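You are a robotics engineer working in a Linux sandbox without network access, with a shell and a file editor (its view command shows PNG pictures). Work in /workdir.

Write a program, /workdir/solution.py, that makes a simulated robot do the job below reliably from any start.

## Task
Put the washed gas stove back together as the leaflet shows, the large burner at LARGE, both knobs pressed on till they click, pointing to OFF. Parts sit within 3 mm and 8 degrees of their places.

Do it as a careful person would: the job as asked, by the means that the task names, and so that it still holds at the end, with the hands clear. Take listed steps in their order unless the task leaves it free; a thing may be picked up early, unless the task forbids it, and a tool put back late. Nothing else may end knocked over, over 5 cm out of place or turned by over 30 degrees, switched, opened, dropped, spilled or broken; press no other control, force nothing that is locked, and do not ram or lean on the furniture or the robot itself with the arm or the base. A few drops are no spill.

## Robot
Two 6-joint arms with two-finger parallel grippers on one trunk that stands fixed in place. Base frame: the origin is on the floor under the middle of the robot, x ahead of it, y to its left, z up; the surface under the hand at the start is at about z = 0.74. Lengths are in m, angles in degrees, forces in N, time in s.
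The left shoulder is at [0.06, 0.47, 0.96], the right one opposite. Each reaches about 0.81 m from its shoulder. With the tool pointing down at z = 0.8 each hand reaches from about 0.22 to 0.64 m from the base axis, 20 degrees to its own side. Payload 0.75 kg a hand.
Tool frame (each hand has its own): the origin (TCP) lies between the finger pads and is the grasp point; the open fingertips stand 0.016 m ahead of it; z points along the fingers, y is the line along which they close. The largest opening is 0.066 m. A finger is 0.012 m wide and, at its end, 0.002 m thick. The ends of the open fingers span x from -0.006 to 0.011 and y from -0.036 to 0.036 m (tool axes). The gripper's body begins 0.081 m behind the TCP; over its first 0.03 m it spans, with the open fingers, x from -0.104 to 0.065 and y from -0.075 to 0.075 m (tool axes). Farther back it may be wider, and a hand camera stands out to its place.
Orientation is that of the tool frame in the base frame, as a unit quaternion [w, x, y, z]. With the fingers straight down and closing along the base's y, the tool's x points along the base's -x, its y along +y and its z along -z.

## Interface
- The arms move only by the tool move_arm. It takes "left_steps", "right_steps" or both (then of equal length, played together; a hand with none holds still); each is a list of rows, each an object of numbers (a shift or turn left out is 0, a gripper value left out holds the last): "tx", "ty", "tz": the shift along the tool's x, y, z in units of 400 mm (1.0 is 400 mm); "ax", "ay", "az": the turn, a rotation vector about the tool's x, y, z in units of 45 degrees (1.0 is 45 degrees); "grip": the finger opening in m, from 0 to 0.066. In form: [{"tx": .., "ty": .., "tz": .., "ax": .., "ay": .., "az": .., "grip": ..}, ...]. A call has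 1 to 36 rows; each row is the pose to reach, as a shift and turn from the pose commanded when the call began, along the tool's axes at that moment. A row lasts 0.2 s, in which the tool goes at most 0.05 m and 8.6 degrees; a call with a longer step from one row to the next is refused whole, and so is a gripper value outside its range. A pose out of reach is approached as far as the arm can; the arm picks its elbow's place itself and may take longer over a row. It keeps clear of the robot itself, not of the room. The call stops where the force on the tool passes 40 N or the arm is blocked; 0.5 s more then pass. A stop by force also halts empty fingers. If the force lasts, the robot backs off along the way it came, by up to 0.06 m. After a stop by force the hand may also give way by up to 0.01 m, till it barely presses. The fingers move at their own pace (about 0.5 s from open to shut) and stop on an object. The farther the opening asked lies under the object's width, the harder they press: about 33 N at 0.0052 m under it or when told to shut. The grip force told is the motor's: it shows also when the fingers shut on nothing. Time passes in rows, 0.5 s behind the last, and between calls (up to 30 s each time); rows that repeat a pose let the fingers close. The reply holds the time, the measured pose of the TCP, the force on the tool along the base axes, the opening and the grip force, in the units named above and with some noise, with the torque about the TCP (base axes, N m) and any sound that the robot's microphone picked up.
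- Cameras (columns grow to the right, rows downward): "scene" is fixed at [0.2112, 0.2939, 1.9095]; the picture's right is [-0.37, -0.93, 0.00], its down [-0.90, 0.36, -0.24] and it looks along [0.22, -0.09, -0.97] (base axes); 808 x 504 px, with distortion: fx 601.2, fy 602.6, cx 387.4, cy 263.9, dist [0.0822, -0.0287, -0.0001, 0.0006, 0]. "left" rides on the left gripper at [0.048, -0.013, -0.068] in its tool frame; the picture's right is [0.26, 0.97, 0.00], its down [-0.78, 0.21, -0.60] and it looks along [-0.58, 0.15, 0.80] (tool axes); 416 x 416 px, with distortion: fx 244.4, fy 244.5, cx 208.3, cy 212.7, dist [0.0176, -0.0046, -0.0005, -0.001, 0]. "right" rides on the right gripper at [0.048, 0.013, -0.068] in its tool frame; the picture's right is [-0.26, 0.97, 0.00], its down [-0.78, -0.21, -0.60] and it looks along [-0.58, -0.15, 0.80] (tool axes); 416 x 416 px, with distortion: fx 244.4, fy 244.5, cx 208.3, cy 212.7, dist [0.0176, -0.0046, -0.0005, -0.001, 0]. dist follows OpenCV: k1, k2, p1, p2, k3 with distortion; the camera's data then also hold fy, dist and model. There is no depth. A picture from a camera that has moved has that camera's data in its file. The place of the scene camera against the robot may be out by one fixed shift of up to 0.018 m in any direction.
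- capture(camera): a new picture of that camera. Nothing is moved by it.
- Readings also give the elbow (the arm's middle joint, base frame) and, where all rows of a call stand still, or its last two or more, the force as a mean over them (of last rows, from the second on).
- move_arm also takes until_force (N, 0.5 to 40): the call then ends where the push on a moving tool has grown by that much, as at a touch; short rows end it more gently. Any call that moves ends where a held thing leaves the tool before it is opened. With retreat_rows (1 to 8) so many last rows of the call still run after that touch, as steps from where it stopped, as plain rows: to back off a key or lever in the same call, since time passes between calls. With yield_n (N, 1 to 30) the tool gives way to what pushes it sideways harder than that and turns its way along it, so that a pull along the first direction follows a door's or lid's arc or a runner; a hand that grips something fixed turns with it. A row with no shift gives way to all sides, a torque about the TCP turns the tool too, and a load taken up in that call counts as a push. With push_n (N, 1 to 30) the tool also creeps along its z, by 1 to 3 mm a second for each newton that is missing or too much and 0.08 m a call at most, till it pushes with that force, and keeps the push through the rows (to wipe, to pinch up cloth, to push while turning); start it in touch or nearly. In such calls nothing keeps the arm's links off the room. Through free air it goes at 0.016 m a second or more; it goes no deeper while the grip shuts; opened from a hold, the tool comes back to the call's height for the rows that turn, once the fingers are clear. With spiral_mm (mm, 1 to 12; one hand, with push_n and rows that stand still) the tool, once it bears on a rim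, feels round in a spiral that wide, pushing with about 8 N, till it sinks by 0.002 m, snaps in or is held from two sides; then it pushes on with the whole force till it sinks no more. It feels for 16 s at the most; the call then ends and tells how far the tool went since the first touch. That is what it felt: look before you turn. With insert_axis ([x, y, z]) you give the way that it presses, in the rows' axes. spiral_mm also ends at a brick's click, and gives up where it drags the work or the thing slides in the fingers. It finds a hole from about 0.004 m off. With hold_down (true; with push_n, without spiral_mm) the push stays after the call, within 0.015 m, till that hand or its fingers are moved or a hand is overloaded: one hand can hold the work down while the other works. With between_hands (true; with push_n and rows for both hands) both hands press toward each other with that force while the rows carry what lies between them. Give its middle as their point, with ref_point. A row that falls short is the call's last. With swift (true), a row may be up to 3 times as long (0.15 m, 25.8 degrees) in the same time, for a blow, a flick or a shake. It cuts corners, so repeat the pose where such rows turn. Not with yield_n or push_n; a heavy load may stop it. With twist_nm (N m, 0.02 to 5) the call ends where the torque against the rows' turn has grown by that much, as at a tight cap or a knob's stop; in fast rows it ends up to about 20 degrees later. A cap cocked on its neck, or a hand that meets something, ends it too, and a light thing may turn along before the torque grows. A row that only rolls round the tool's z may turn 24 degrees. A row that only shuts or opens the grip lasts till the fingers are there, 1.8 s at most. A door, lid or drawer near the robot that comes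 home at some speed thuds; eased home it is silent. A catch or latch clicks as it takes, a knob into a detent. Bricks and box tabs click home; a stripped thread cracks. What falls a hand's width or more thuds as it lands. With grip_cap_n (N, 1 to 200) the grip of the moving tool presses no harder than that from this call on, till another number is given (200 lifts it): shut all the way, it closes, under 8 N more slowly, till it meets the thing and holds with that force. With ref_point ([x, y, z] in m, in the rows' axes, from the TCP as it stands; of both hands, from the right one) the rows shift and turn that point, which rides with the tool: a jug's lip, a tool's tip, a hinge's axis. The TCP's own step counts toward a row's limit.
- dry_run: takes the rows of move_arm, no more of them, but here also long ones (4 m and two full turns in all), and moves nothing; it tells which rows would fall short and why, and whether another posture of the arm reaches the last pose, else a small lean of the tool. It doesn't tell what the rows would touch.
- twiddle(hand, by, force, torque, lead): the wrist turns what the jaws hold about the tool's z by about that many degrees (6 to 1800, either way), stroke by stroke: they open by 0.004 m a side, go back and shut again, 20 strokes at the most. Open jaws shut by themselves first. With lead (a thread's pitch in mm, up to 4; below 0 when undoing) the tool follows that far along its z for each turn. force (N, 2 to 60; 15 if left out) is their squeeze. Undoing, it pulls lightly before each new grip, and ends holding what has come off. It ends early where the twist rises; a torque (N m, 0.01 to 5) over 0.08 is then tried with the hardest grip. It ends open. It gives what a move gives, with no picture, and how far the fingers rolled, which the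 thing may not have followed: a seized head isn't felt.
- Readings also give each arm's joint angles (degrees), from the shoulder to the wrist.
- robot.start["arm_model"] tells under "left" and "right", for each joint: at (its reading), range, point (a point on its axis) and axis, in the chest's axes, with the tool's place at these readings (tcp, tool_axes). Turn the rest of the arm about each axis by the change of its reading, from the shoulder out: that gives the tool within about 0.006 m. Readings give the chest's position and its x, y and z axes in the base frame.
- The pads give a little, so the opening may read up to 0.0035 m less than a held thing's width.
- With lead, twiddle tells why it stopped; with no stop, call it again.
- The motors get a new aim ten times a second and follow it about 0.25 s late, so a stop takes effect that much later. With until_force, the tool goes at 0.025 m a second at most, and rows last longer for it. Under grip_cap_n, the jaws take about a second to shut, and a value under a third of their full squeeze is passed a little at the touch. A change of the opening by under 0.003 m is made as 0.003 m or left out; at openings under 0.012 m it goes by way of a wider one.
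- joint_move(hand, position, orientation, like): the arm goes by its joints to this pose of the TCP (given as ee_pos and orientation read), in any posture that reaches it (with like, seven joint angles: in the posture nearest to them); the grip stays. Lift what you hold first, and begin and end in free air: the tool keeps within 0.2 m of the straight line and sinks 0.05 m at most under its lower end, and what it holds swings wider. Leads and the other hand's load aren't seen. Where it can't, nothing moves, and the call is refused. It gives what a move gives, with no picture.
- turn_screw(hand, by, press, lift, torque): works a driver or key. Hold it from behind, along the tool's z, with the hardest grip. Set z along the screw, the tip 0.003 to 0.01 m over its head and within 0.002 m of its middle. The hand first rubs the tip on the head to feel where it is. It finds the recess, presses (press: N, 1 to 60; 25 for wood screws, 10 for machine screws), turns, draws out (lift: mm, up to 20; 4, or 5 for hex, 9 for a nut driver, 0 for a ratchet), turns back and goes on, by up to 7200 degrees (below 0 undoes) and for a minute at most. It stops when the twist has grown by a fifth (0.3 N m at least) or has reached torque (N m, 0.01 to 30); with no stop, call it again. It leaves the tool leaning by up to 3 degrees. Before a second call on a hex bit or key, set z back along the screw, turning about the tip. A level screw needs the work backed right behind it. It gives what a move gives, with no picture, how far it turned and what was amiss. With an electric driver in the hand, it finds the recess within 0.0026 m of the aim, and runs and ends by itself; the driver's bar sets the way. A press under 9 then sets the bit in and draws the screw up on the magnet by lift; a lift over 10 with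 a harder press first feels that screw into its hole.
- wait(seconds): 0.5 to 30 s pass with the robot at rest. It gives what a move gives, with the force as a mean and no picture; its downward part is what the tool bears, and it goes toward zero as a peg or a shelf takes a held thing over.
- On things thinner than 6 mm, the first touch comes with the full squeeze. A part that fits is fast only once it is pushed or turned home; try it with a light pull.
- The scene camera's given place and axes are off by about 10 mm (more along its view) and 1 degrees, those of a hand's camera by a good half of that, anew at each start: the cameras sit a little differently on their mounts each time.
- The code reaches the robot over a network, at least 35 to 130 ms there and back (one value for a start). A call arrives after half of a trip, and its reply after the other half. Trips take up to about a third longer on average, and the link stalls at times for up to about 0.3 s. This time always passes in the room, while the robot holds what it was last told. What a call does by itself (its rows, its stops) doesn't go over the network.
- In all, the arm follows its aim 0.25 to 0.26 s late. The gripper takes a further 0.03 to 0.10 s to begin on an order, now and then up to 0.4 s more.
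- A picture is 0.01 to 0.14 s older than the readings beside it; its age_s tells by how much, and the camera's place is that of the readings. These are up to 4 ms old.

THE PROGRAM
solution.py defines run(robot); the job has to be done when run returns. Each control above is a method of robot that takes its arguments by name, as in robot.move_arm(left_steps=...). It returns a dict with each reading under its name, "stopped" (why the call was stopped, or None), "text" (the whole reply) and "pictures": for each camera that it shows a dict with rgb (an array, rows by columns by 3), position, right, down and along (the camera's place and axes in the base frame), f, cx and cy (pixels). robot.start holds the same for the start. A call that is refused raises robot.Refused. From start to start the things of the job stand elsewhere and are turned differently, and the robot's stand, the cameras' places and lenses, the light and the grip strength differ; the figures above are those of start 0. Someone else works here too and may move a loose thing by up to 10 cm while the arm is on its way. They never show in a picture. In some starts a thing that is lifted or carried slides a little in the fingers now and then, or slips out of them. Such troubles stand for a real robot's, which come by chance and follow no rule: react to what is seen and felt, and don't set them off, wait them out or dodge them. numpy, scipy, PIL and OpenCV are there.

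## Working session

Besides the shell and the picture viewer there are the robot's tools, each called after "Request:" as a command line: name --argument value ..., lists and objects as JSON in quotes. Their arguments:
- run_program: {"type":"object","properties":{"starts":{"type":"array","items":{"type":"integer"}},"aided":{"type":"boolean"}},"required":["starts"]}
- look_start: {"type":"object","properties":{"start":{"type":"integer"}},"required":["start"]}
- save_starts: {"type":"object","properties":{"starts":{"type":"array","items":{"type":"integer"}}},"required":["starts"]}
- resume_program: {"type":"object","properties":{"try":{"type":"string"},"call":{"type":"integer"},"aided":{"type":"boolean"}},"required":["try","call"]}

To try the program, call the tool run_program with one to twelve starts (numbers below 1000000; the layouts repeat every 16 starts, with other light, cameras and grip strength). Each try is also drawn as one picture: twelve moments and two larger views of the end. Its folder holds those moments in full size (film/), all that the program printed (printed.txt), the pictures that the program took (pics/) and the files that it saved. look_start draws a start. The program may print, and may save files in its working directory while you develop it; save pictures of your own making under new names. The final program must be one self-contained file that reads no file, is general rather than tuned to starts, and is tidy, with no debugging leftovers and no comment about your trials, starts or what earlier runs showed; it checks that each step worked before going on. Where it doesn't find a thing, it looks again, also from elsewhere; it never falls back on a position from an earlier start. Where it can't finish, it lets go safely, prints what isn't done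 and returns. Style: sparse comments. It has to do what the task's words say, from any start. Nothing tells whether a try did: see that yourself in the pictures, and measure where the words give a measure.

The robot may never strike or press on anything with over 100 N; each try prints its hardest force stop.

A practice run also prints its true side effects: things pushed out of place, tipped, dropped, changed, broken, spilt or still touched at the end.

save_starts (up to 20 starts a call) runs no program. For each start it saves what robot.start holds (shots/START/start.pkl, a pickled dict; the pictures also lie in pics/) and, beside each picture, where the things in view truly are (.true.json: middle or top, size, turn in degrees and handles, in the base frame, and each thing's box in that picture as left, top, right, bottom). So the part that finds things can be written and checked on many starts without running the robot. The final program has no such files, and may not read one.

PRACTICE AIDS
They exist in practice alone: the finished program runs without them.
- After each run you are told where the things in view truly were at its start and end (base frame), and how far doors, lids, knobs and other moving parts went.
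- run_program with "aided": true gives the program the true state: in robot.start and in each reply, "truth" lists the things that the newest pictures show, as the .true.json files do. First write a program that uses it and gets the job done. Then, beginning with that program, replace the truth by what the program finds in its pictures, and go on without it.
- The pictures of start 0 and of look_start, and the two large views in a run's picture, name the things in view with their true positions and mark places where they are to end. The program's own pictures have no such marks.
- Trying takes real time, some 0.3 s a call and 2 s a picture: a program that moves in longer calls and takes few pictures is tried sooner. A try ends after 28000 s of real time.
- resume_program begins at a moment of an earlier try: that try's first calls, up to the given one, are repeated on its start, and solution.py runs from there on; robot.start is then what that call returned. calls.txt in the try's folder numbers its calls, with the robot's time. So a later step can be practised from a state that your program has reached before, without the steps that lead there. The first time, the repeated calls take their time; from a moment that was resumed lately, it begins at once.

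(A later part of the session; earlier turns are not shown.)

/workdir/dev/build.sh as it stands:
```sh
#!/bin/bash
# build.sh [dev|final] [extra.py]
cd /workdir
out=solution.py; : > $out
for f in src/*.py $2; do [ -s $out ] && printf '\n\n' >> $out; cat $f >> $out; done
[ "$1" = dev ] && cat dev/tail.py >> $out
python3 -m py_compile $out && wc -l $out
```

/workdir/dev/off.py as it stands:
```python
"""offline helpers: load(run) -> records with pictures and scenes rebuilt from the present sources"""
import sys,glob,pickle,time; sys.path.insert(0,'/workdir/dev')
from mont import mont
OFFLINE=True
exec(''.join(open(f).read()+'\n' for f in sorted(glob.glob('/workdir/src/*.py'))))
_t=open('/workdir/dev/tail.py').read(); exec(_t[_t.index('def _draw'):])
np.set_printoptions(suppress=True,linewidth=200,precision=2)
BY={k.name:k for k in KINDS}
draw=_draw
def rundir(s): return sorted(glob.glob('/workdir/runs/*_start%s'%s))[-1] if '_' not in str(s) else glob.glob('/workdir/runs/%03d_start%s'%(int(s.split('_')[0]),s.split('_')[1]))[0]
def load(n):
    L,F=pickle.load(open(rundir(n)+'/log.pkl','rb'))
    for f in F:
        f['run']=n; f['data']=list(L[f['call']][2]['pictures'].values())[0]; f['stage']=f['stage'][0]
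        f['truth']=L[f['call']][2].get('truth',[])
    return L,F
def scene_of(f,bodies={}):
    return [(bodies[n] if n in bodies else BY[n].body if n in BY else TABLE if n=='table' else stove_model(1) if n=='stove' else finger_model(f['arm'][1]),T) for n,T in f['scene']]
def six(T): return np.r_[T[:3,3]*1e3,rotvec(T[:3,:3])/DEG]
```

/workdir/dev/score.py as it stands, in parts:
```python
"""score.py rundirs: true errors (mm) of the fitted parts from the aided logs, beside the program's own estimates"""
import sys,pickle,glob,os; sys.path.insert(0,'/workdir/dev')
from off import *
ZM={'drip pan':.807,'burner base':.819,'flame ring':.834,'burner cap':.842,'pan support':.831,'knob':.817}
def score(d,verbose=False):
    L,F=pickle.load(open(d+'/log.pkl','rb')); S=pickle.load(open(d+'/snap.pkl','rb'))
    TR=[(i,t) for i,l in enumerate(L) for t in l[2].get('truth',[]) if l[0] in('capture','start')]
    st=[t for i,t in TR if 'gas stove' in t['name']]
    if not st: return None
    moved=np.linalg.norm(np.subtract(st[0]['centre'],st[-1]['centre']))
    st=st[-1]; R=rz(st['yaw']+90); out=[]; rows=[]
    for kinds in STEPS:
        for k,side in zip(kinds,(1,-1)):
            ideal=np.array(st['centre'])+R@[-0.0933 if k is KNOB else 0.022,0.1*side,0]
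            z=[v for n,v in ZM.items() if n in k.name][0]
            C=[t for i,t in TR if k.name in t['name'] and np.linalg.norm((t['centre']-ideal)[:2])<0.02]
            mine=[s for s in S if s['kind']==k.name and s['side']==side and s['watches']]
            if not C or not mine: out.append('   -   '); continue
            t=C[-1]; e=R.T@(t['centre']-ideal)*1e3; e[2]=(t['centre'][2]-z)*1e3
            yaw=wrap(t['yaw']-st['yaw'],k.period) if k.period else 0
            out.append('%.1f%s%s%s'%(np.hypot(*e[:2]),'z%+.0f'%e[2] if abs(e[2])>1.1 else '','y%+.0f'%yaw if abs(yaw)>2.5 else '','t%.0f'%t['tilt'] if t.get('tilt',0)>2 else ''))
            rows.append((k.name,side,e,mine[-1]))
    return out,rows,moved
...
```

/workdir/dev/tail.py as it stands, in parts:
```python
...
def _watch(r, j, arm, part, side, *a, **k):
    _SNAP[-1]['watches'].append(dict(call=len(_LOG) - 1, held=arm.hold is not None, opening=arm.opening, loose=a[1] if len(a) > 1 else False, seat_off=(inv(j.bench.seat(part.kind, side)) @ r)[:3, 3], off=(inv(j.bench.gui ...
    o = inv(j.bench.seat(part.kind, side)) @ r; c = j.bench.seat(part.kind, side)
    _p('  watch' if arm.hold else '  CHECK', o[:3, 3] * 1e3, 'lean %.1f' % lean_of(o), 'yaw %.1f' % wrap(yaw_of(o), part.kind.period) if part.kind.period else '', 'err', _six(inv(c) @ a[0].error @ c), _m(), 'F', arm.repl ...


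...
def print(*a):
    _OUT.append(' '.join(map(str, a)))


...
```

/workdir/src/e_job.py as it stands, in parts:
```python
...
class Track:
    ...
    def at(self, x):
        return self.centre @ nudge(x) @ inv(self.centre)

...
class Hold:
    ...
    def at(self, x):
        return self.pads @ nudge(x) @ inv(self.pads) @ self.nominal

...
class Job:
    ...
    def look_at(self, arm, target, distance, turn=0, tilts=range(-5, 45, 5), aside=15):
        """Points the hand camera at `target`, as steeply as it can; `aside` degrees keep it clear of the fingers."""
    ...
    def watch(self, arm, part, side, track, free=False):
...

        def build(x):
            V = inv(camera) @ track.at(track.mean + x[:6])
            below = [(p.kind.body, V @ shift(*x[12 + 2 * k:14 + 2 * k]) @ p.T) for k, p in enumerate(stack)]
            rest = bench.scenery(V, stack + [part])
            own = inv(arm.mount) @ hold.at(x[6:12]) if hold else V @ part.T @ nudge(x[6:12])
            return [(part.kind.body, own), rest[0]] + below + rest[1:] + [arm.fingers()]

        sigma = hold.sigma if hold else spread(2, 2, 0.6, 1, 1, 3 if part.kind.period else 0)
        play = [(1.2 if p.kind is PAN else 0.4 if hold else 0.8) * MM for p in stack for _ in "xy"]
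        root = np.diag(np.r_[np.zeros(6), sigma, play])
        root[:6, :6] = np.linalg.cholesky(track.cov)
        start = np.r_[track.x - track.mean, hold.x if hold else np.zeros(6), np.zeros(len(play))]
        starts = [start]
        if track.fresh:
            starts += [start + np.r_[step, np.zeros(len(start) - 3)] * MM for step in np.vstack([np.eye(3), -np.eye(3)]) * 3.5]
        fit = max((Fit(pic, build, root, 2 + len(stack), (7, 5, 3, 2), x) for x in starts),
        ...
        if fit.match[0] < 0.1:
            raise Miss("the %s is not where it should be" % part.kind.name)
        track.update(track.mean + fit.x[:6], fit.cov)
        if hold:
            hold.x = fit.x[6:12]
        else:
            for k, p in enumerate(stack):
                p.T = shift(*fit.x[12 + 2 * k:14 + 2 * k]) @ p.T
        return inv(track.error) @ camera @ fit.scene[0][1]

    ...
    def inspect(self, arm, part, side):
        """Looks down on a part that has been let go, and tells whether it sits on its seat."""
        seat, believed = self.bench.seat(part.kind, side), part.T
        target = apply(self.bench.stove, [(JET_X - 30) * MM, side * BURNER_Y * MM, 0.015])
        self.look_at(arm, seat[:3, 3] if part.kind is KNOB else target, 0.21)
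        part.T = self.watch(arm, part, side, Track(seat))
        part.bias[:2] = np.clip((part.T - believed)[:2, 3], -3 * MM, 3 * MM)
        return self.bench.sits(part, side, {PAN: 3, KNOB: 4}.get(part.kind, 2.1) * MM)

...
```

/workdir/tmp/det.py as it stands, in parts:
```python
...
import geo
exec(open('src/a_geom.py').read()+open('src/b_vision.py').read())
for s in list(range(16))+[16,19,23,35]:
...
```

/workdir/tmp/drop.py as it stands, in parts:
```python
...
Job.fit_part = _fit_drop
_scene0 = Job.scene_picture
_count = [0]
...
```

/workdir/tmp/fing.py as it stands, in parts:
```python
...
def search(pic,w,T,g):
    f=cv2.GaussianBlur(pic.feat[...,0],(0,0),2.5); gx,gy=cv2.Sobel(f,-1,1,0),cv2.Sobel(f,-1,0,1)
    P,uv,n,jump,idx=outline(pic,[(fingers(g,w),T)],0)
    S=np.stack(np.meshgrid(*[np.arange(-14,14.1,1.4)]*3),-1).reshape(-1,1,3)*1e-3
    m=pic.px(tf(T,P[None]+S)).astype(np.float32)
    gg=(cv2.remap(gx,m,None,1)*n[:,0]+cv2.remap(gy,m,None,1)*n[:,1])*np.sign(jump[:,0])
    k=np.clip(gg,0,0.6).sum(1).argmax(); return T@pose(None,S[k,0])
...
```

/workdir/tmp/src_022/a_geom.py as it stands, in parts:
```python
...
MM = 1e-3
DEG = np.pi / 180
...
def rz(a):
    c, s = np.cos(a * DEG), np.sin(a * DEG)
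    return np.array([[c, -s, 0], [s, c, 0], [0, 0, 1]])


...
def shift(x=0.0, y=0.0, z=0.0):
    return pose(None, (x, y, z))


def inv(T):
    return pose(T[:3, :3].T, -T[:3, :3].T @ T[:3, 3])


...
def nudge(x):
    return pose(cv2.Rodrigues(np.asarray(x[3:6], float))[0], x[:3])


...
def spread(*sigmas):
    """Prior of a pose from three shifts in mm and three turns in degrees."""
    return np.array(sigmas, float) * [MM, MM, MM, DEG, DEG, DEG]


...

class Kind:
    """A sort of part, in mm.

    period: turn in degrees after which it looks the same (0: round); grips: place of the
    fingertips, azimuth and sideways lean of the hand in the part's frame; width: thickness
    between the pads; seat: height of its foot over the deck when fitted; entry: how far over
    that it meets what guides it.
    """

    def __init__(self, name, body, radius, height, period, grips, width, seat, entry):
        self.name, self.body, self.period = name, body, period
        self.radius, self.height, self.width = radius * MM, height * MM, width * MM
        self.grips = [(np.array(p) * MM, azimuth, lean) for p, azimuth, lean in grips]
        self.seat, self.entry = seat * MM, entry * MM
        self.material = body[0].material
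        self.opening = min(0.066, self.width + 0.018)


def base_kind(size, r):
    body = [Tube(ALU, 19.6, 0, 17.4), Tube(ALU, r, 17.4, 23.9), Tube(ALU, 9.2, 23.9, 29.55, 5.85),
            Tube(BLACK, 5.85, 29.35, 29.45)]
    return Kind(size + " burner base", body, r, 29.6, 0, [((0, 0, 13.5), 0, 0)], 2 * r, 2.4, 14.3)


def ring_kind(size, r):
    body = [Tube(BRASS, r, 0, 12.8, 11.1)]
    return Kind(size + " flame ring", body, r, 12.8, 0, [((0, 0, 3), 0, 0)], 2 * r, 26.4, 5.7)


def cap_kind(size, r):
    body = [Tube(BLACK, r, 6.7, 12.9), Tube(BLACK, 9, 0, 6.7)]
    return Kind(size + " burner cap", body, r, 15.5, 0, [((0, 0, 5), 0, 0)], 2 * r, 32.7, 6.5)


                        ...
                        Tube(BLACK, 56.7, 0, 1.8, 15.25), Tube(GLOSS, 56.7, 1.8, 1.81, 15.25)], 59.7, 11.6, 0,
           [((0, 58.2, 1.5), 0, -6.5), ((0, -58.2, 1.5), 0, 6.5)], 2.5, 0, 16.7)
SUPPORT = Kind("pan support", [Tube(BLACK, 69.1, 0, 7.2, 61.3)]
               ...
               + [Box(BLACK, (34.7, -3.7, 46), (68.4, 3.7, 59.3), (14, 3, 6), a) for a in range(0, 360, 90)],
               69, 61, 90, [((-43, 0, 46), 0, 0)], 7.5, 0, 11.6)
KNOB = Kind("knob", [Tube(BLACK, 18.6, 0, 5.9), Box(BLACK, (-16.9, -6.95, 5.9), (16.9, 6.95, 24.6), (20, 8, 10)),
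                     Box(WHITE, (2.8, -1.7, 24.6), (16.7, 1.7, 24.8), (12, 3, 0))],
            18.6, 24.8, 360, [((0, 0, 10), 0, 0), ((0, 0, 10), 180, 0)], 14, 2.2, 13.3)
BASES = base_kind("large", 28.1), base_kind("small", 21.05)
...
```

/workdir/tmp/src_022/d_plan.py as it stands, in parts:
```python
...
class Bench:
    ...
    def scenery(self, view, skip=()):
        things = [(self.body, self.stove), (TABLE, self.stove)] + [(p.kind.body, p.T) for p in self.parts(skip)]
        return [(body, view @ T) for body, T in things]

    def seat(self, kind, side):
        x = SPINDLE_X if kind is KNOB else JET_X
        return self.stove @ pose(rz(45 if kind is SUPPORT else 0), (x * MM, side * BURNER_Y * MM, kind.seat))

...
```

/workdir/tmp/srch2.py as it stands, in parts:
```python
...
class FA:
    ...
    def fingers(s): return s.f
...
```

```bash
cd /workdir; python3 dev/score.py runs/023_*; cat > tmp/bias3.py <<'E'
import sys; sys.path.insert(0,'/workdir/dev')
from score import *
np.set_printoptions(precision=1,floatmode='fixed',sign='+')
E={}
for d in sys.argv[1:]:
    out,rows,_=score(d)
    for n,side,e,s in rows:
        W=[w for w in s['watches'] if not w['held']][-3:]
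        H=[w for w in s['watches'] if w['held']][-1:]
        est=[w['seat_off'][:2]*1e3 for w in W+H]
        if n=='pan support': est=[(rz(45)@np.r_[x,0])[:2] for x in est]
        E.setdefault(n.replace('large ','').replace('small ',''),[]).append(np.r_[e[:2],np.concatenate([x-e[:2] for x in est])])
for k,v in E.items():
    v=np.array(v); print('%-12s n=%d'%(k,len(v)),'true',v[:,:2].mean(0),v[:,:2].std(0),*['| %s %s'%(v[:,i:i+2].mean(0),v[:,i:i+2].std(0)) for i in (2,4,6,8)])
E
python3 tmp/bias3.py runs/023_*; python3 - <<'E'
import glob,re
import numpy as np
D={}
for f in glob.glob('/workdir/runs/023_*/trace.txt'):
    k=None
    for l in open(f):
        if 'PICK' in l: k=' '.join(l.split()[2:-4]); i=0
        if 'CHECK' in l: D.setdefault(k,[[],[],[]])[i].append(float(re.search(r' m ([\d.]+)/',l).group(1))); i+=1
for k,V in D.items(): print(k,[np.round([np.min(v),np.median(v)],2).tolist() for v in V])
E
grep -c "INSPECT False" runs/023_*/trace.txt
```

```text
023_start177 1.0 1.0 0.0 0.0 1.0 0.0 1.4 1.0 1.0 1.4 0.3 0.7 | stove moved 0 retries 2 slips 2 cpu 384 s, pictures 179
023_start179 0.8 0.7 0.7 0.7 0.4 1.0 1.3 1.8 1.0 1.0 0.6 0.8 | stove moved 0 retries 0 slips 0 cpu 366 s, pictures 180
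023_start180 0.8 1.6 0.8 1.8 0.8 2.2 0.4 3.1 0.8 1.8 1.2 1.6 | stove moved 0 retries 1 slips 1 cpu 336 s, pictures 160
023_start183 0.5 0.8 1.6 0.4 1.4 1.9 2.5 1.4 1.6 0.8 0.6 0.4 | stove moved 0 retries 2 slips 1 cpu 346 s, pictures 166
023_start187 1.4 1.4 1.0 1.4 1.4 1.4 2.0 2.2 0.0 1.4 0.7 0.3 | stove moved 0 retries 0 slips 0 cpu 363 s, pictures 166
023_start188 2.0 1.0 1.4 1.0 0.0 1.0 0.0 2.2 1.4 2.2 1.6 1.2 | stove moved 0 retries 0 slips 0 cpu 337 s, pictures 162
drip pan     n=12 true [+0.3 +0.4] [+0.8 +0.7] | [+0.5 -0.2] [+0.7 +0.8] | [+0.4 -0.1] [+0.6 +0.7] | [+0.3 -0.2] [+0.7 +0.8] | [-0.4 -0.3] [+1.1 +1.2]
burner base  n=12 true [-0.2 +0.2] [+0.8 +0.6] | [+0.7 -0.3] [+0.9 +0.8] | [+0.3 -0.2] [+1.0 +0.8] | [+0.6 -0.3] [+0.9 +0.8] | [+0.3 -0.1] [+0.9 +0.7]
flame ring   n=12 true [-0.3 +0.4] [+0.8 +0.8] | [+1.0 -0.8] [+1.1 +1.1] | [+1.8 -0.8] [+0.8 +1.0] | [+1.1 -0.6] [+0.9 +0.9] | [+0.7 -0.5] [+0.7 +0.8]
burner cap   n=12 true [-0.8 +0.8] [+0.9 +1.1] | [+1.5 -0.7] [+0.6 +0.9] | [+1.4 -0.7] [+0.6 +0.7] | [+1.5 -0.7] [+0.7 +0.8] | [+1.0 -0.7] [+0.8 +1.0]
pan support  n=12 true [-0.3 +0.4] [+1.0 +0.7] | [+0.4 -0.1] [+0.7 +0.7] | [+0.1 -0.2] [+0.7 +0.7] | [+0.1 -0.2] [+0.8 +0.7] | [+0.2 -0.3] [+0.9 +0.7]
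knob         n=12 true [-0.1 +0.4] [+0.8 +0.4] | [+1.3 -0.7] [+0.8 +0.4] | [+0.9 -0.7] [+0.8 +0.4] | [+0.9 -0.7] [+0.9 +0.4] | [+1.5 -0.5] [+0.9 +0.3]
drip pan [[0.23, 0.3], [0.24, 0.32], [0.23, 0.32]]
large burner base [[0.77, 0.84], [0.79, 0.84], [0.78, 0.81]]
small burner base [[0.69, 0.76], [0.73, 0.76], [0.74, 0.78]]
large flame ring [[0.48, 0.64], [0.49, 0.61], [0.52, 0.62]]
small flame ring [[0.48, 0.6], [0.47, 0.54], [0.35, 0.44]]
large burner cap [[0.56, 0.6], [0.12, 0.2], [0.16, 0.24]]
small burner cap [[0.46, 0.55], [0.2, 0.27], [0.28, 0.44]]
pan support [[0.57, 0.7], [0.54, 0.64], [0.57, 0.67]]
knob [[0.68, 0.73], [0.76, 0.88], [0.66, 0.89]]
runs/023_start177/trace.txt:0
runs/023_start179/trace.txt:0
runs/023_start180/trace.txt:0
runs/023_start183/trace.txt:0
runs/023_start187/trace.txt:0
runs/023_start188/trace.txt:0
```

```bash
cd /workdir; python3 - <<'E'
p='dev/score.py'; s=open(p).read()
s=s.replace("""    st=st[-1]; R=rz(st['yaw']+90); out=[]; rows=[]
""","""    st=dict(st[-1]); out=[]; rows=[]
    K=[[t['centre'][:2] for i,t in TR if 'knob' in t['name'] and abs(t['centre'][2]-.817)<.0015 and np.linalg.norm((t['centre']-(np.array(st['centre'])+rz(st['yaw']+90)@[-.0933,.1*s,0]))[:2])<.005] for s in (1,-1)]
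    if all(K):
        f=lambda x:np.r_[(x[:2]-st['centre'][:2])*1e3,x[2]-st['yaw'],*[(x[:2]+(rz(x[2]+90)@[-.0933,.1*s,0])[:2]-k[-1])*1e3/1.3 for s,k in zip((1,-1),K)]]
        x=least_squares(f,np.r_[st['centre'][:2],st['yaw']]).x; st['centre']=[x[0],x[1],st['centre'][2]]; st['yaw']=x[2]
    R=rz(st['yaw']+90)
""")
open(p,'w').write(s)
E
cat > tmp/bias4.py <<'E'
import sys; sys.path.insert(0,'/workdir/dev')
from score import *
np.set_printoptions(precision=1,floatmode='fixed',sign='+')
E={}
for d in sys.argv[1:]:
    out,rows,_=score(d); print(d[5:],*out)
    L,F=pickle.load(open(d+'/log.pkl','rb')); FC={f['call']:f for f in F}
    for n,side,e,s in rows:
        W=[w for w in s['watches'] if not w['held']]
        H=[w for w in s['watches'] if w['held']][-1:]
        for tag,w in [('held',h) for h in H]+([('oblique',W[-1])] if '021' in d else list(zip(('mid','far','steep'),W)) if '023' in d else []):
            est=w['seat_off']*1e3
            if n=='pan support': est=rz(45)@est
            f=FC[w['call']]; eye=(inv(f['scene'][1][1])@f['scene'][0][1])[:3,3]-inv(f['scene'][1][1])[:3,3]
            R=rz(-np.arctan2(eye[1],eye[0])/DEG)
            E.setdefault((n,tag),[]).append(np.r_[(R@np.r_[est[:2]-e[:2],0])[:2],est[2],(R@np.r_[e[:2],0])[:2],np.degrees(np.arctan2(np.hypot(*eye[:2]),-eye[2])),np.linalg.norm(eye)*1e3])
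for k,v in E.items():
    v=np.array(v); print('%-18s %-7s n=%2d'%(*k,len(v)),'bias along,across',v[:,:2].mean(0),'sd',v[:,:2].std(0),'z %+.1f (%.1f)'%(v[:,2].mean(),v[:,2].std()),'true',v[:,3:5].mean(0),v[:,3:5].std(0),'ang %.0f d %.0f'%tuple(v[:,5:].mean(0)))
E
python3 tmp/bias4.py runs/020_* runs/021_* runs/023_*
```

```text
020_start125 0.5 0.5 0.7 0.5 0.7 1.9 0.5 1.4 1.6 1.3 0.5 0.4
020_start130 0.8 0.2 0.2 1.3 0.2 1.0 0.2 0.2 0.8 1.0 0.1 0.1
020_start131 0.7 0.8 0.7 0.6 0.7 0.6 2.2 2.0 0.7 1.4 0.2 0.1
020_start134 0.6 0.8 0.7 0.7 0.9 1.7 0.7 1.7 0.7 1.5 0.3 0.3
020_start138 0.2 1.0 0.2 1.3 0.2 1.0 0.2 2.0 1.5 1.5 0.1 0.1
020_start142 1.0 0.8 0.2 0.8 0.2 1.0 0.2 2.0 0.2 1.3 0.1 0.1
021_start144 0.6 0.7 0.6 0.7 0.6 0.7 0.6 1.5 1.4 0.7 0.1 0.2
021_start147 1.6 0.8 0.7 0.6 0.7 0.6 1.5 0.6 1.5 0.6 0.2 0.1
021_start149 0.5 0.9 0.9 0.2 0.5 1.6 0.6 1.6 1.4 1.2 0.4 0.2
021_start151 0.5 1.1 0.6 1.4 0.6 1.1 1.3 1.4 0.5 2.3 0.4 0.2
021_start152 0.2 0.2 0.2 1.0 0.2 1.5 0.2 2.3 0.8 2.4 0.1 0.1
021_start153 0.9 0.8 0.5 0.8 0.6 0.3 1.8 0.8 1.0 1.5 0.3 0.2
021_start156 0.1 1.3 0.9 0.3 0.9 0.3 1.4 1.3 0.1 0.3 0.3 0.1
021_start159 0.3 0.1 0.3 0.1 0.7 1.5 0.7 1.5 0.7 0.1 0.4 0.3
023_start177 1.2 1.3 0.3 0.5 1.2 0.5 1.7 0.6 1.2 1.4 0.2 0.3
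023_start179 0.7 0.8 0.7 0.8 0.7 0.6 1.5 1.5 0.8 0.6 0.2 0.1
023_start180 0.1 1.1 0.1 0.7 0.1 1.3 1.0 2.0 0.1 0.7 0.3 0.4
023_start183 0.5 0.8 1.3 0.2 1.2 1.6 2.2 1.1 1.3 0.8 0.4 0.2
023_start187 1.0 1.1 0.6 1.1 1.0 1.1 1.8 2.0 0.5 1.4 0.3 0.2
023_start188 1.0 1.3 0.9 0.3 1.0 0.3 1.0 1.7 1.1 1.6 0.3 0.1
drip pan           held    n=40 bias along,across [-0.0 -0.1] sd [+0.9 +0.8] z +19.2 (1.6) true [+0.0 +0.2] [+0.6 +0.5] ang 57 d 117
large burner base  held    n=20 bias along,across [+0.5 +0.4] sd [+0.4 +0.6] z +0.5 (0.5) true [-0.2 -0.2] [+0.4 +0.5] ang 45 d 108
small burner base  held    n=20 bias along,across [+0.6 -0.3] sd [+0.7 +0.8] z +1.6 (1.7) true [-0.1 +0.3] [+0.4 +0.6] ang 53 d 104
large flame ring   held    n=20 bias along,across [+0.6 +0.2] sd [+0.6 +0.6] z +0.8 (0.7) true [-0.3 -0.1] [+0.4 +0.6] ang 45 d 101
small flame ring   held    n=20 bias along,across [+1.1 -0.3] sd [+0.6 +0.6] z +0.9 (1.2) true [-0.8 +0.3] [+0.6 +0.5] ang 56 d 99
large burner cap   held    n=20 bias along,across [+0.6 -0.0] sd [+0.8 +0.6] z +1.2 (0.7) true [-0.6 +0.1] [+0.8 +0.8] ang 45 d 103
small burner cap   held    n=20 bias along,across [+1.2 -0.3] sd [+0.6 +0.7] z +1.3 (0.8) true [-1.0 +0.3] [+0.7 +0.9] ang 56 d 100
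pan support        held    n=40 bias along,across [+0.5 -0.2] sd [+0.8 +0.6] z +1.1 (0.6) true [-0.4 +0.2] [+0.8 +0.7] ang 48 d 159
knob               held    n=40 bias along,across [+1.2 -0.4] sd [+0.4 +0.4] z +1.6 (0.4) true [-0.0 +0.1] [+0.2 +0.2] ang 42 d 106
drip pan           oblique n=16 bias along,across [+0.7 -0.1] sd [+0.4 +0.5] z -0.0 (0.1) true [+0.1 +0.2] [+0.6 +0.5] ang 47 d 260
large burner base  oblique n= 8 bias along,across [+0.6 +0.3] sd [+0.5 +0.5] z +0.1 (0.1) true [-0.0 -0.3] [+0.4 +0.4] ang 46 d 257
small burner base  oblique n= 8 bias along,across [+0.9 -0.3] sd [+0.9 +0.6] z +0.1 (0.0) true [-0.1 +0.2] [+0.4 +0.6] ang 47 d 257
large flame ring   oblique n= 8 bias along,across [+0.4 +0.0] sd [+0.4 +0.6] z -0.1 (0.0) true [-0.3 -0.2] [+0.3 +0.4] ang 50 d 240
small flame ring   oblique n= 8 bias along,across [+1.2 -0.0] sd [+0.5 +0.7] z -0.0 (0.0) true [-0.8 +0.4] [+0.5 +0.3] ang 51 d 241
large burner cap   oblique n= 8 bias along,across [+1.1 -0.1] sd [+0.4 +0.5] z +0.0 (0.1) true [-0.8 -0.1] [+0.5 +0.6] ang 51 d 236
small burner cap   oblique n= 8 bias along,across [+1.5 -0.3] sd [+0.4 +0.5] z +0.0 (0.0) true [-0.9 +0.5] [+0.9 +0.7] ang 53 d 237
pan support        oblique n=16 bias along,across [+0.3 -0.1] sd [+0.5 +0.5] z +0.1 (0.2) true [-0.2 +0.1] [+1.0 +0.6] ang 47 d 264
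knob               oblique n=16 bias along,across [+1.6 -0.0] sd [+0.3 +0.3] z +0.0 (0.0) true [-0.0 +0.1] [+0.2 +0.1] ang 40 d 240
drip pan           mid     n=12 bias along,across [+0.6 -0.2] sd [+0.4 +0.7] z -0.1 (0.1) true [+0.3 +0.4] [+0.4 +0.7] ang 40 d 244
drip pan           far     n=12 bias along,across [+0.5 -0.1] sd [+0.3 +0.7] z -0.1 (0.1) true [+0.2 +0.4] [+0.4 +0.7] ang 32 d 296
drip pan           steep   n=12 bias along,across [+0.4 -0.2] sd [+0.4 +0.7] z -0.1 (0.1) true [+0.3 +0.4] [+0.4 +0.7] ang 33 d 238
large burner base  mid     n= 6 bias along,across [+0.8 -0.1] sd [+0.3 +0.7] z +0.1 (0.0) true [-0.3 +0.1] [+0.3 +0.6] ang 38 d 240
large burner base  far     n= 6 bias along,across [+0.3 -0.2] sd [+0.4 +0.7] z -0.0 (0.0) true [-0.3 +0.1] [+0.3 +0.6] ang 26 d 292
large burner base  steep   n= 6 bias along,across [+0.7 -0.4] sd [+0.4 +0.7] z +0.1 (0.0) true [-0.3 +0.1] [+0.3 +0.6] ang 27 d 234
small burner base  mid     n= 6 bias along,across [+0.7 -0.3] sd [+0.6 +0.6] z +0.1 (0.1) true [+0.0 +0.4] [+0.5 +0.4] ang 42 d 243
small burner base  far     n= 6 bias along,across [+0.4 -0.2] sd [+0.5 +0.7] z +0.0 (0.0) true [-0.0 +0.4] [+0.4 +0.4] ang 36 d 295
small burner base  steep   n= 6 bias along,across [+0.6 -0.2] sd [+0.6 +0.7] z +0.1 (0.0) true [-0.0 +0.4] [+0.4 +0.4] ang 38 d 236
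large flame ring   mid     n= 6 bias along,across [+0.7 -0.5] sd [+0.8 +0.7] z +0.1 (0.1) true [-0.3 +0.4] [+0.4 +0.7] ang 41 d 221
large flame ring   far     n= 6 bias along,across [+1.7 -0.4] sd [+0.8 +0.8] z +0.1 (0.0) true [-0.3 +0.4] [+0.4 +0.7] ang 29 d 273
large flame ring   steep   n= 6 bias along,across [+1.0 -0.4] sd [+0.8 +1.0] z +0.1 (0.0) true [-0.3 +0.4] [+0.4 +0.7] ang 30 d 214
small flame ring   mid     n= 6 bias along,across [+1.5 -0.8] sd [+0.8 +0.9] z +0.1 (0.1) true [-0.4 +0.2] [+0.7 +0.6] ang 47 d 225
small flame ring   far     n= 6 bias along,across [+1.9 -0.5] sd [+0.9 +0.7] z +0.1 (0.1) true [-0.4 +0.2] [+0.7 +0.5] ang 39 d 277
small flame ring   steep   n= 6 bias along,across [+1.3 -0.5] sd [+0.6 +0.5] z +0.1 (0.1) true [-0.4 +0.2] [+0.7 +0.5] ang 42 d 219
large burner cap   mid     n= 6 bias along,across [+1.6 -0.4] sd [+0.3 +0.6] z -0.1 (0.0) true [-0.8 +0.7] [+0.6 +1.0] ang 42 d 218
large burner cap   far     n= 6 bias along,across [+1.5 -0.6] sd [+0.4 +0.7] z -0.0 (0.0) true [-0.8 +0.7] [+0.6 +1.1] ang 29 d 268
large burner cap   steep   n= 6 bias along,across [+1.6 -0.6] sd [+0.3 +0.7] z -0.0 (0.1) true [-0.8 +0.7] [+0.6 +1.1] ang 31 d 208
small burner cap   mid     n= 6 bias along,across [+1.5 -0.5] sd [+0.3 +0.7] z -0.0 (0.0) true [-0.9 +0.7] [+0.7 +0.8] ang 47 d 220
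small burner cap   far     n= 6 bias along,across [+1.4 -0.3] sd [+0.3 +0.4] z +0.0 (0.0) true [-0.9 +0.7] [+0.7 +0.8] ang 39 d 272
small burner cap   steep   n= 6 bias along,across [+1.6 -0.4] sd [+0.3 +0.5] z +0.0 (0.0) true [-0.9 +0.7] [+0.7 +0.8] ang 43 d 215
pan support        mid     n=12 bias along,across [+0.3 -0.1] sd [+0.3 +0.6] z +0.1 (0.1) true [-0.2 +0.4] [+0.6 +0.7] ang 41 d 246
pan support        far     n=12 bias along,across [+0.1 -0.2] sd [+0.3 +0.6] z -0.0 (0.1) true [-0.2 +0.4] [+0.6 +0.8] ang 33 d 297
pan support        steep   n=12 bias along,across [+0.1 -0.1] sd [+0.3 +0.6] z +0.1 (0.1) true [-0.2 +0.4] [+0.6 +0.8] ang 35 d 238
knob               mid     n=12 bias along,across [+1.3 +0.0] sd [+0.2 +0.3] z -0.0 (0.0) true [-0.1 +0.1] [+0.2 +0.1] ang 31 d 221
knob               far     n=12 bias along,across [+0.9 -0.1] sd [+0.4 +0.5] z -0.1 (0.0) true [-0.1 +0.1] [+0.2 +0.1] ang 20 d 271
knob               steep   n=12 bias along,across [+0.8 -0.1] sd [+0.3 +0.4] z -0.1 (0.0) true [-0.1 +0.1] [+0.2 +0.1] ang 20 d 211
```

```bash
cd /workdir; python3 - <<'E'
p='src/a_geom.py'; s=open(p).read()
if 'class Kind' not in s:
    p='src/b_vision.py'; s=open(p).read()
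print(p)
s=s.replace('''    that it meets what guides it.
    """

    def __init__(self, name, body, radius, height, period, grips, width, seat, entry):''','''    that it meets what guides it; farther: how much too far off its shading makes it seem there.
    """

    def __init__(self, name, body, radius, height, period, grips, width, seat, entry, farther):''')
s=s.replace("self.seat, self.entry = seat * MM, entry * MM","self.seat, self.entry, self.farther = seat * MM, entry * MM, farther * MM")
for a,b in (("2 * r, 2.4, 14.3)","2 * r, 2.4, 14.3, 0.6)"),("2 * r, 26.4, 5.7)","2 * r, 26.4, 5.7, 0.95)"),("2 * r, 32.7, 6.5)","2 * r, 32.7, 6.5, 1.2)"),("2.5, 0, 16.7)","2.5, 0, 16.7, 0.3)"),("7.5, 0, 11.6)","7.5, 0, 11.6, 0.4)"),("14, 2.2, 13.3)","14, 2.2, 13.3, 1.2)")):
    assert a in s,a; s=s.replace(a,b)
open(p,'w').write(s)
p='src/e_job.py'; s=open(p).read()
old=s[s.index("        def build(x):\n            V = inv(camera) @ track.at"):s.index("        sigma = hold.sigma if hold else spread(2, 2, 0.6")]
new='''        def shading(p):
            way = (track.centre - camera)[:2, 3]
            return shift(*p.kind.farther * way / np.linalg.norm(way))

        def build(x):
            V = inv(camera) @ track.at(track.mean + x[:6])
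            below = [(p.kind.body, V @ shading(p) @ shift(*x[12 + 2 * k:14 + 2 * k]) @ p.T) for k, p in enumerate(stack)]
            rest = bench.scenery(V, stack + [part])
            own = arm.pose @ hold.at(x[6:12]) if hold else camera @ V @ part.T @ nudge(x[6:12])
            return [(part.kind.body, inv(camera) @ shading(part) @ own), rest[0]] + below + rest[1:] + [arm.fingers()]

'''
s=s.replace(old,new)
s=s.replace("        return inv(track.error) @ camera @ fit.scene[0][1]","        return inv(shading(part) @ track.error) @ camera @ fit.scene[0][1]")
s=s.replace("self.look_at(arm, seat[:3, 3] if part.kind is KNOB else target, 0.21)","self.look_at(arm, seat[:3, 3] if part.kind is KNOB else target, 0.21, aside=0)")
s=s.replace("own = arm.pose @ hold.at(x[6:12])","own = camera @ inv(arm.mount) @ hold.at(x[6:12])")
s=s.replace('''            own = camera @ inv(arm.mount) @ hold.at(x[6:12]) if hold else camera @ V @ part.T @ nudge(x[6:12])
            return [(part.kind.body, inv(camera) @ shading(part) @ own), rest[0]] + below + rest[1:] + [arm.fingers()]''','''            own = inv(arm.mount) @ hold.at(x[6:12]) if hold else V @ part.T @ nudge(x[6:12])
            own = inv(camera) @ shading(part) @ camera @ own
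            return [(part.kind.body, own), rest[0]] + below + rest[1:] + [arm.fingers()]''')
open(p,'w').write(s)
E
sed -n '/def watch(self/,/def fit_part/p' src/e_job.py; for s in 177 179 180 183 187 188; do python3 - <<E
import re
T=open('runs/023_start$s/trace.txt').read().split('\n')
out=[];k=None
for l in T:
    if 'PICK' in l: out.append([' '.join(l.split()[2:-4])[:14],0,0,0])
    if out and ' watch' in l: out[-1][1]+=1
    if out and ' feel' in l: out[-1][2]+=1
    if out and ' push' in l: out[-1][3]+=1
print($s,' '.join('%s:%d/%d%s'%(o[0].split()[-1][:4] if 'knob' in o[0] or 'pan' in o[0] else o[0][0]+o[0].split()[1][:2],o[1],o[2],'/%d'%o[3] if o[3] else '') for o in out))
E
done
```

```text
src/a_geom.py
    def watch(self, arm, part, side, track, free=False):
        """Fits stove, fitted parts and `part` to a new picture; gives the part's pose on the bench."""
        bench, hold, (pic, camera) = self.bench, arm.hold, arm.look()
        stack = [p for p in bench.fitted[side] if (p.kind is KNOB) == (part.kind is KNOB)]
        if free:
            self.check_hold(arm, pic, camera)

        def shading(p):
            way = (track.centre - camera)[:2, 3]
            return shift(*p.kind.farther * way / np.linalg.norm(way))

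        def build(x):
            V = inv(camera) @ track.at(track.mean + x[:6])
            below = [(p.kind.body, V @ shading(p) @ shift(*x[12 + 2 * k:14 + 2 * k]) @ p.T) for k, p in enumerate(stack)]
            rest = bench.scenery(V, stack + [part])
            own = inv(arm.mount) @ hold.at(x[6:12]) if hold else V @ part.T @ nudge(x[6:12])
            own = inv(camera) @ shading(part) @ camera @ own
            return [(part.kind.body, own), rest[0]] + below + rest[1:] + [arm.fingers()]

        sigma = hold.sigma if hold else spread(2, 2, 0.6, 1, 1, 3 if part.kind.period else 0)
        play = [(1.2 if p.kind is PAN else 0.4 if hold else 0.8) * MM for p in stack for _ in "xy"]
        root = np.diag(np.r_[np.zeros(6), sigma, play])
        root[:6, :6] = np.linalg.cholesky(track.cov)
        start = np.r_[track.x - track.mean, hold.x if hold else np.zeros(6), np.zeros(len(play))]
        starts = [start]
        if track.fresh:
            starts += [start + np.r_[step, np.zeros(len(start) - 3)] * MM for step in np.vstack([np.eye(3), -np.eye(3)]) * 3.5]
        fit = max((Fit(pic, build, root, 2 + len(stack), (7, 5, 3, 2), x) for x in starts),
                  key=lambda f: f.match[1:] @ np.sqrt(f.seen[1:]))
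        if fit.match[0] < 0.1:
            raise Miss("the %s is not where it should be" % part.kind.name)
        track.update(track.mean + fit.x[:6], fit.cov)
        if hold:
            hold.x = fit.x[6:12]
        else:
            for k, p in enumerate(stack):
                p.T = shift(*fit.x[12 + 2 * k:14 + 2 * k]) @ p.T
        return inv(shading(part) @ track.error) @ camera @ fit.scene[0][1]

    def fit_part(self, arm, part, side):
177 pan:3/0 pan:0/0 pan:3/0 lbu:4/0 sbu:4/0 lfl:4/0 sfl:4/0 lbu:4/0 sbu:0/0 sbu:6/0 supp:4/0 supp:0/0 supp:4/0 knob:4/1/3 knob:0/0 knob:4/1/4
179 pan:3/0 sbu:0/0 pan:0/0 pan:3/0 lbu:4/0 sbu:7/1 lfl:4/0 sfl:5/0 lbu:4/0 sbu:4/0 supp:5/0 supp:0/0 supp:5/0 knob:4/1/3 knob:4/1/3
180 pan:3/0 pan:3/0 lbu:4/0 sbu:4/0 lfl:4/0 sfl:4/0 lbu:0/0 lbu:4/0 sbu:4/0 supp:4/0 supp:6/0 knob:4/1/3 knob:4/1/3
183 pan:0/0 pan:3/0 pan:0/0 pan:3/0 lbu:4/0 sbu:4/0 lfl:6/0 sfl:4/0 lbu:5/0 sbu:4/0 supp:4/0 supp:4/0 knob:4/1/4 knob:0/0 knob:4/1/4
187 pan:3/0 pan:3/0 lbu:4/0 sbu:4/0 lfl:4/0 sfl:7/0 lbu:4/0 sbu:4/0 supp:4/0 supp:5/0 knob:0/0 knob:4/1/4 knob:4/1/4
188 pan:3/0 pan:3/0 lbu:4/0 sbu:4/0 lfl:5/0 sfl:5/0 lbu:4/0 sbu:6/0 supp:4/0 supp:0/0 supp:5/0 knob:4/1/1 knob:4/1/3
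```

```bash
cd /workdir; python3 - <<'E'
s=open('tmp/drop.py').read()
s=s[:s.index('_scene0 = Job.scene_picture')].replace('< 0.45','< 0.33')
open('tmp/drop2.py','w').write(s)
E
dev/build.sh dev tmp/drop2.py
```

```text
1704 solution.py
```

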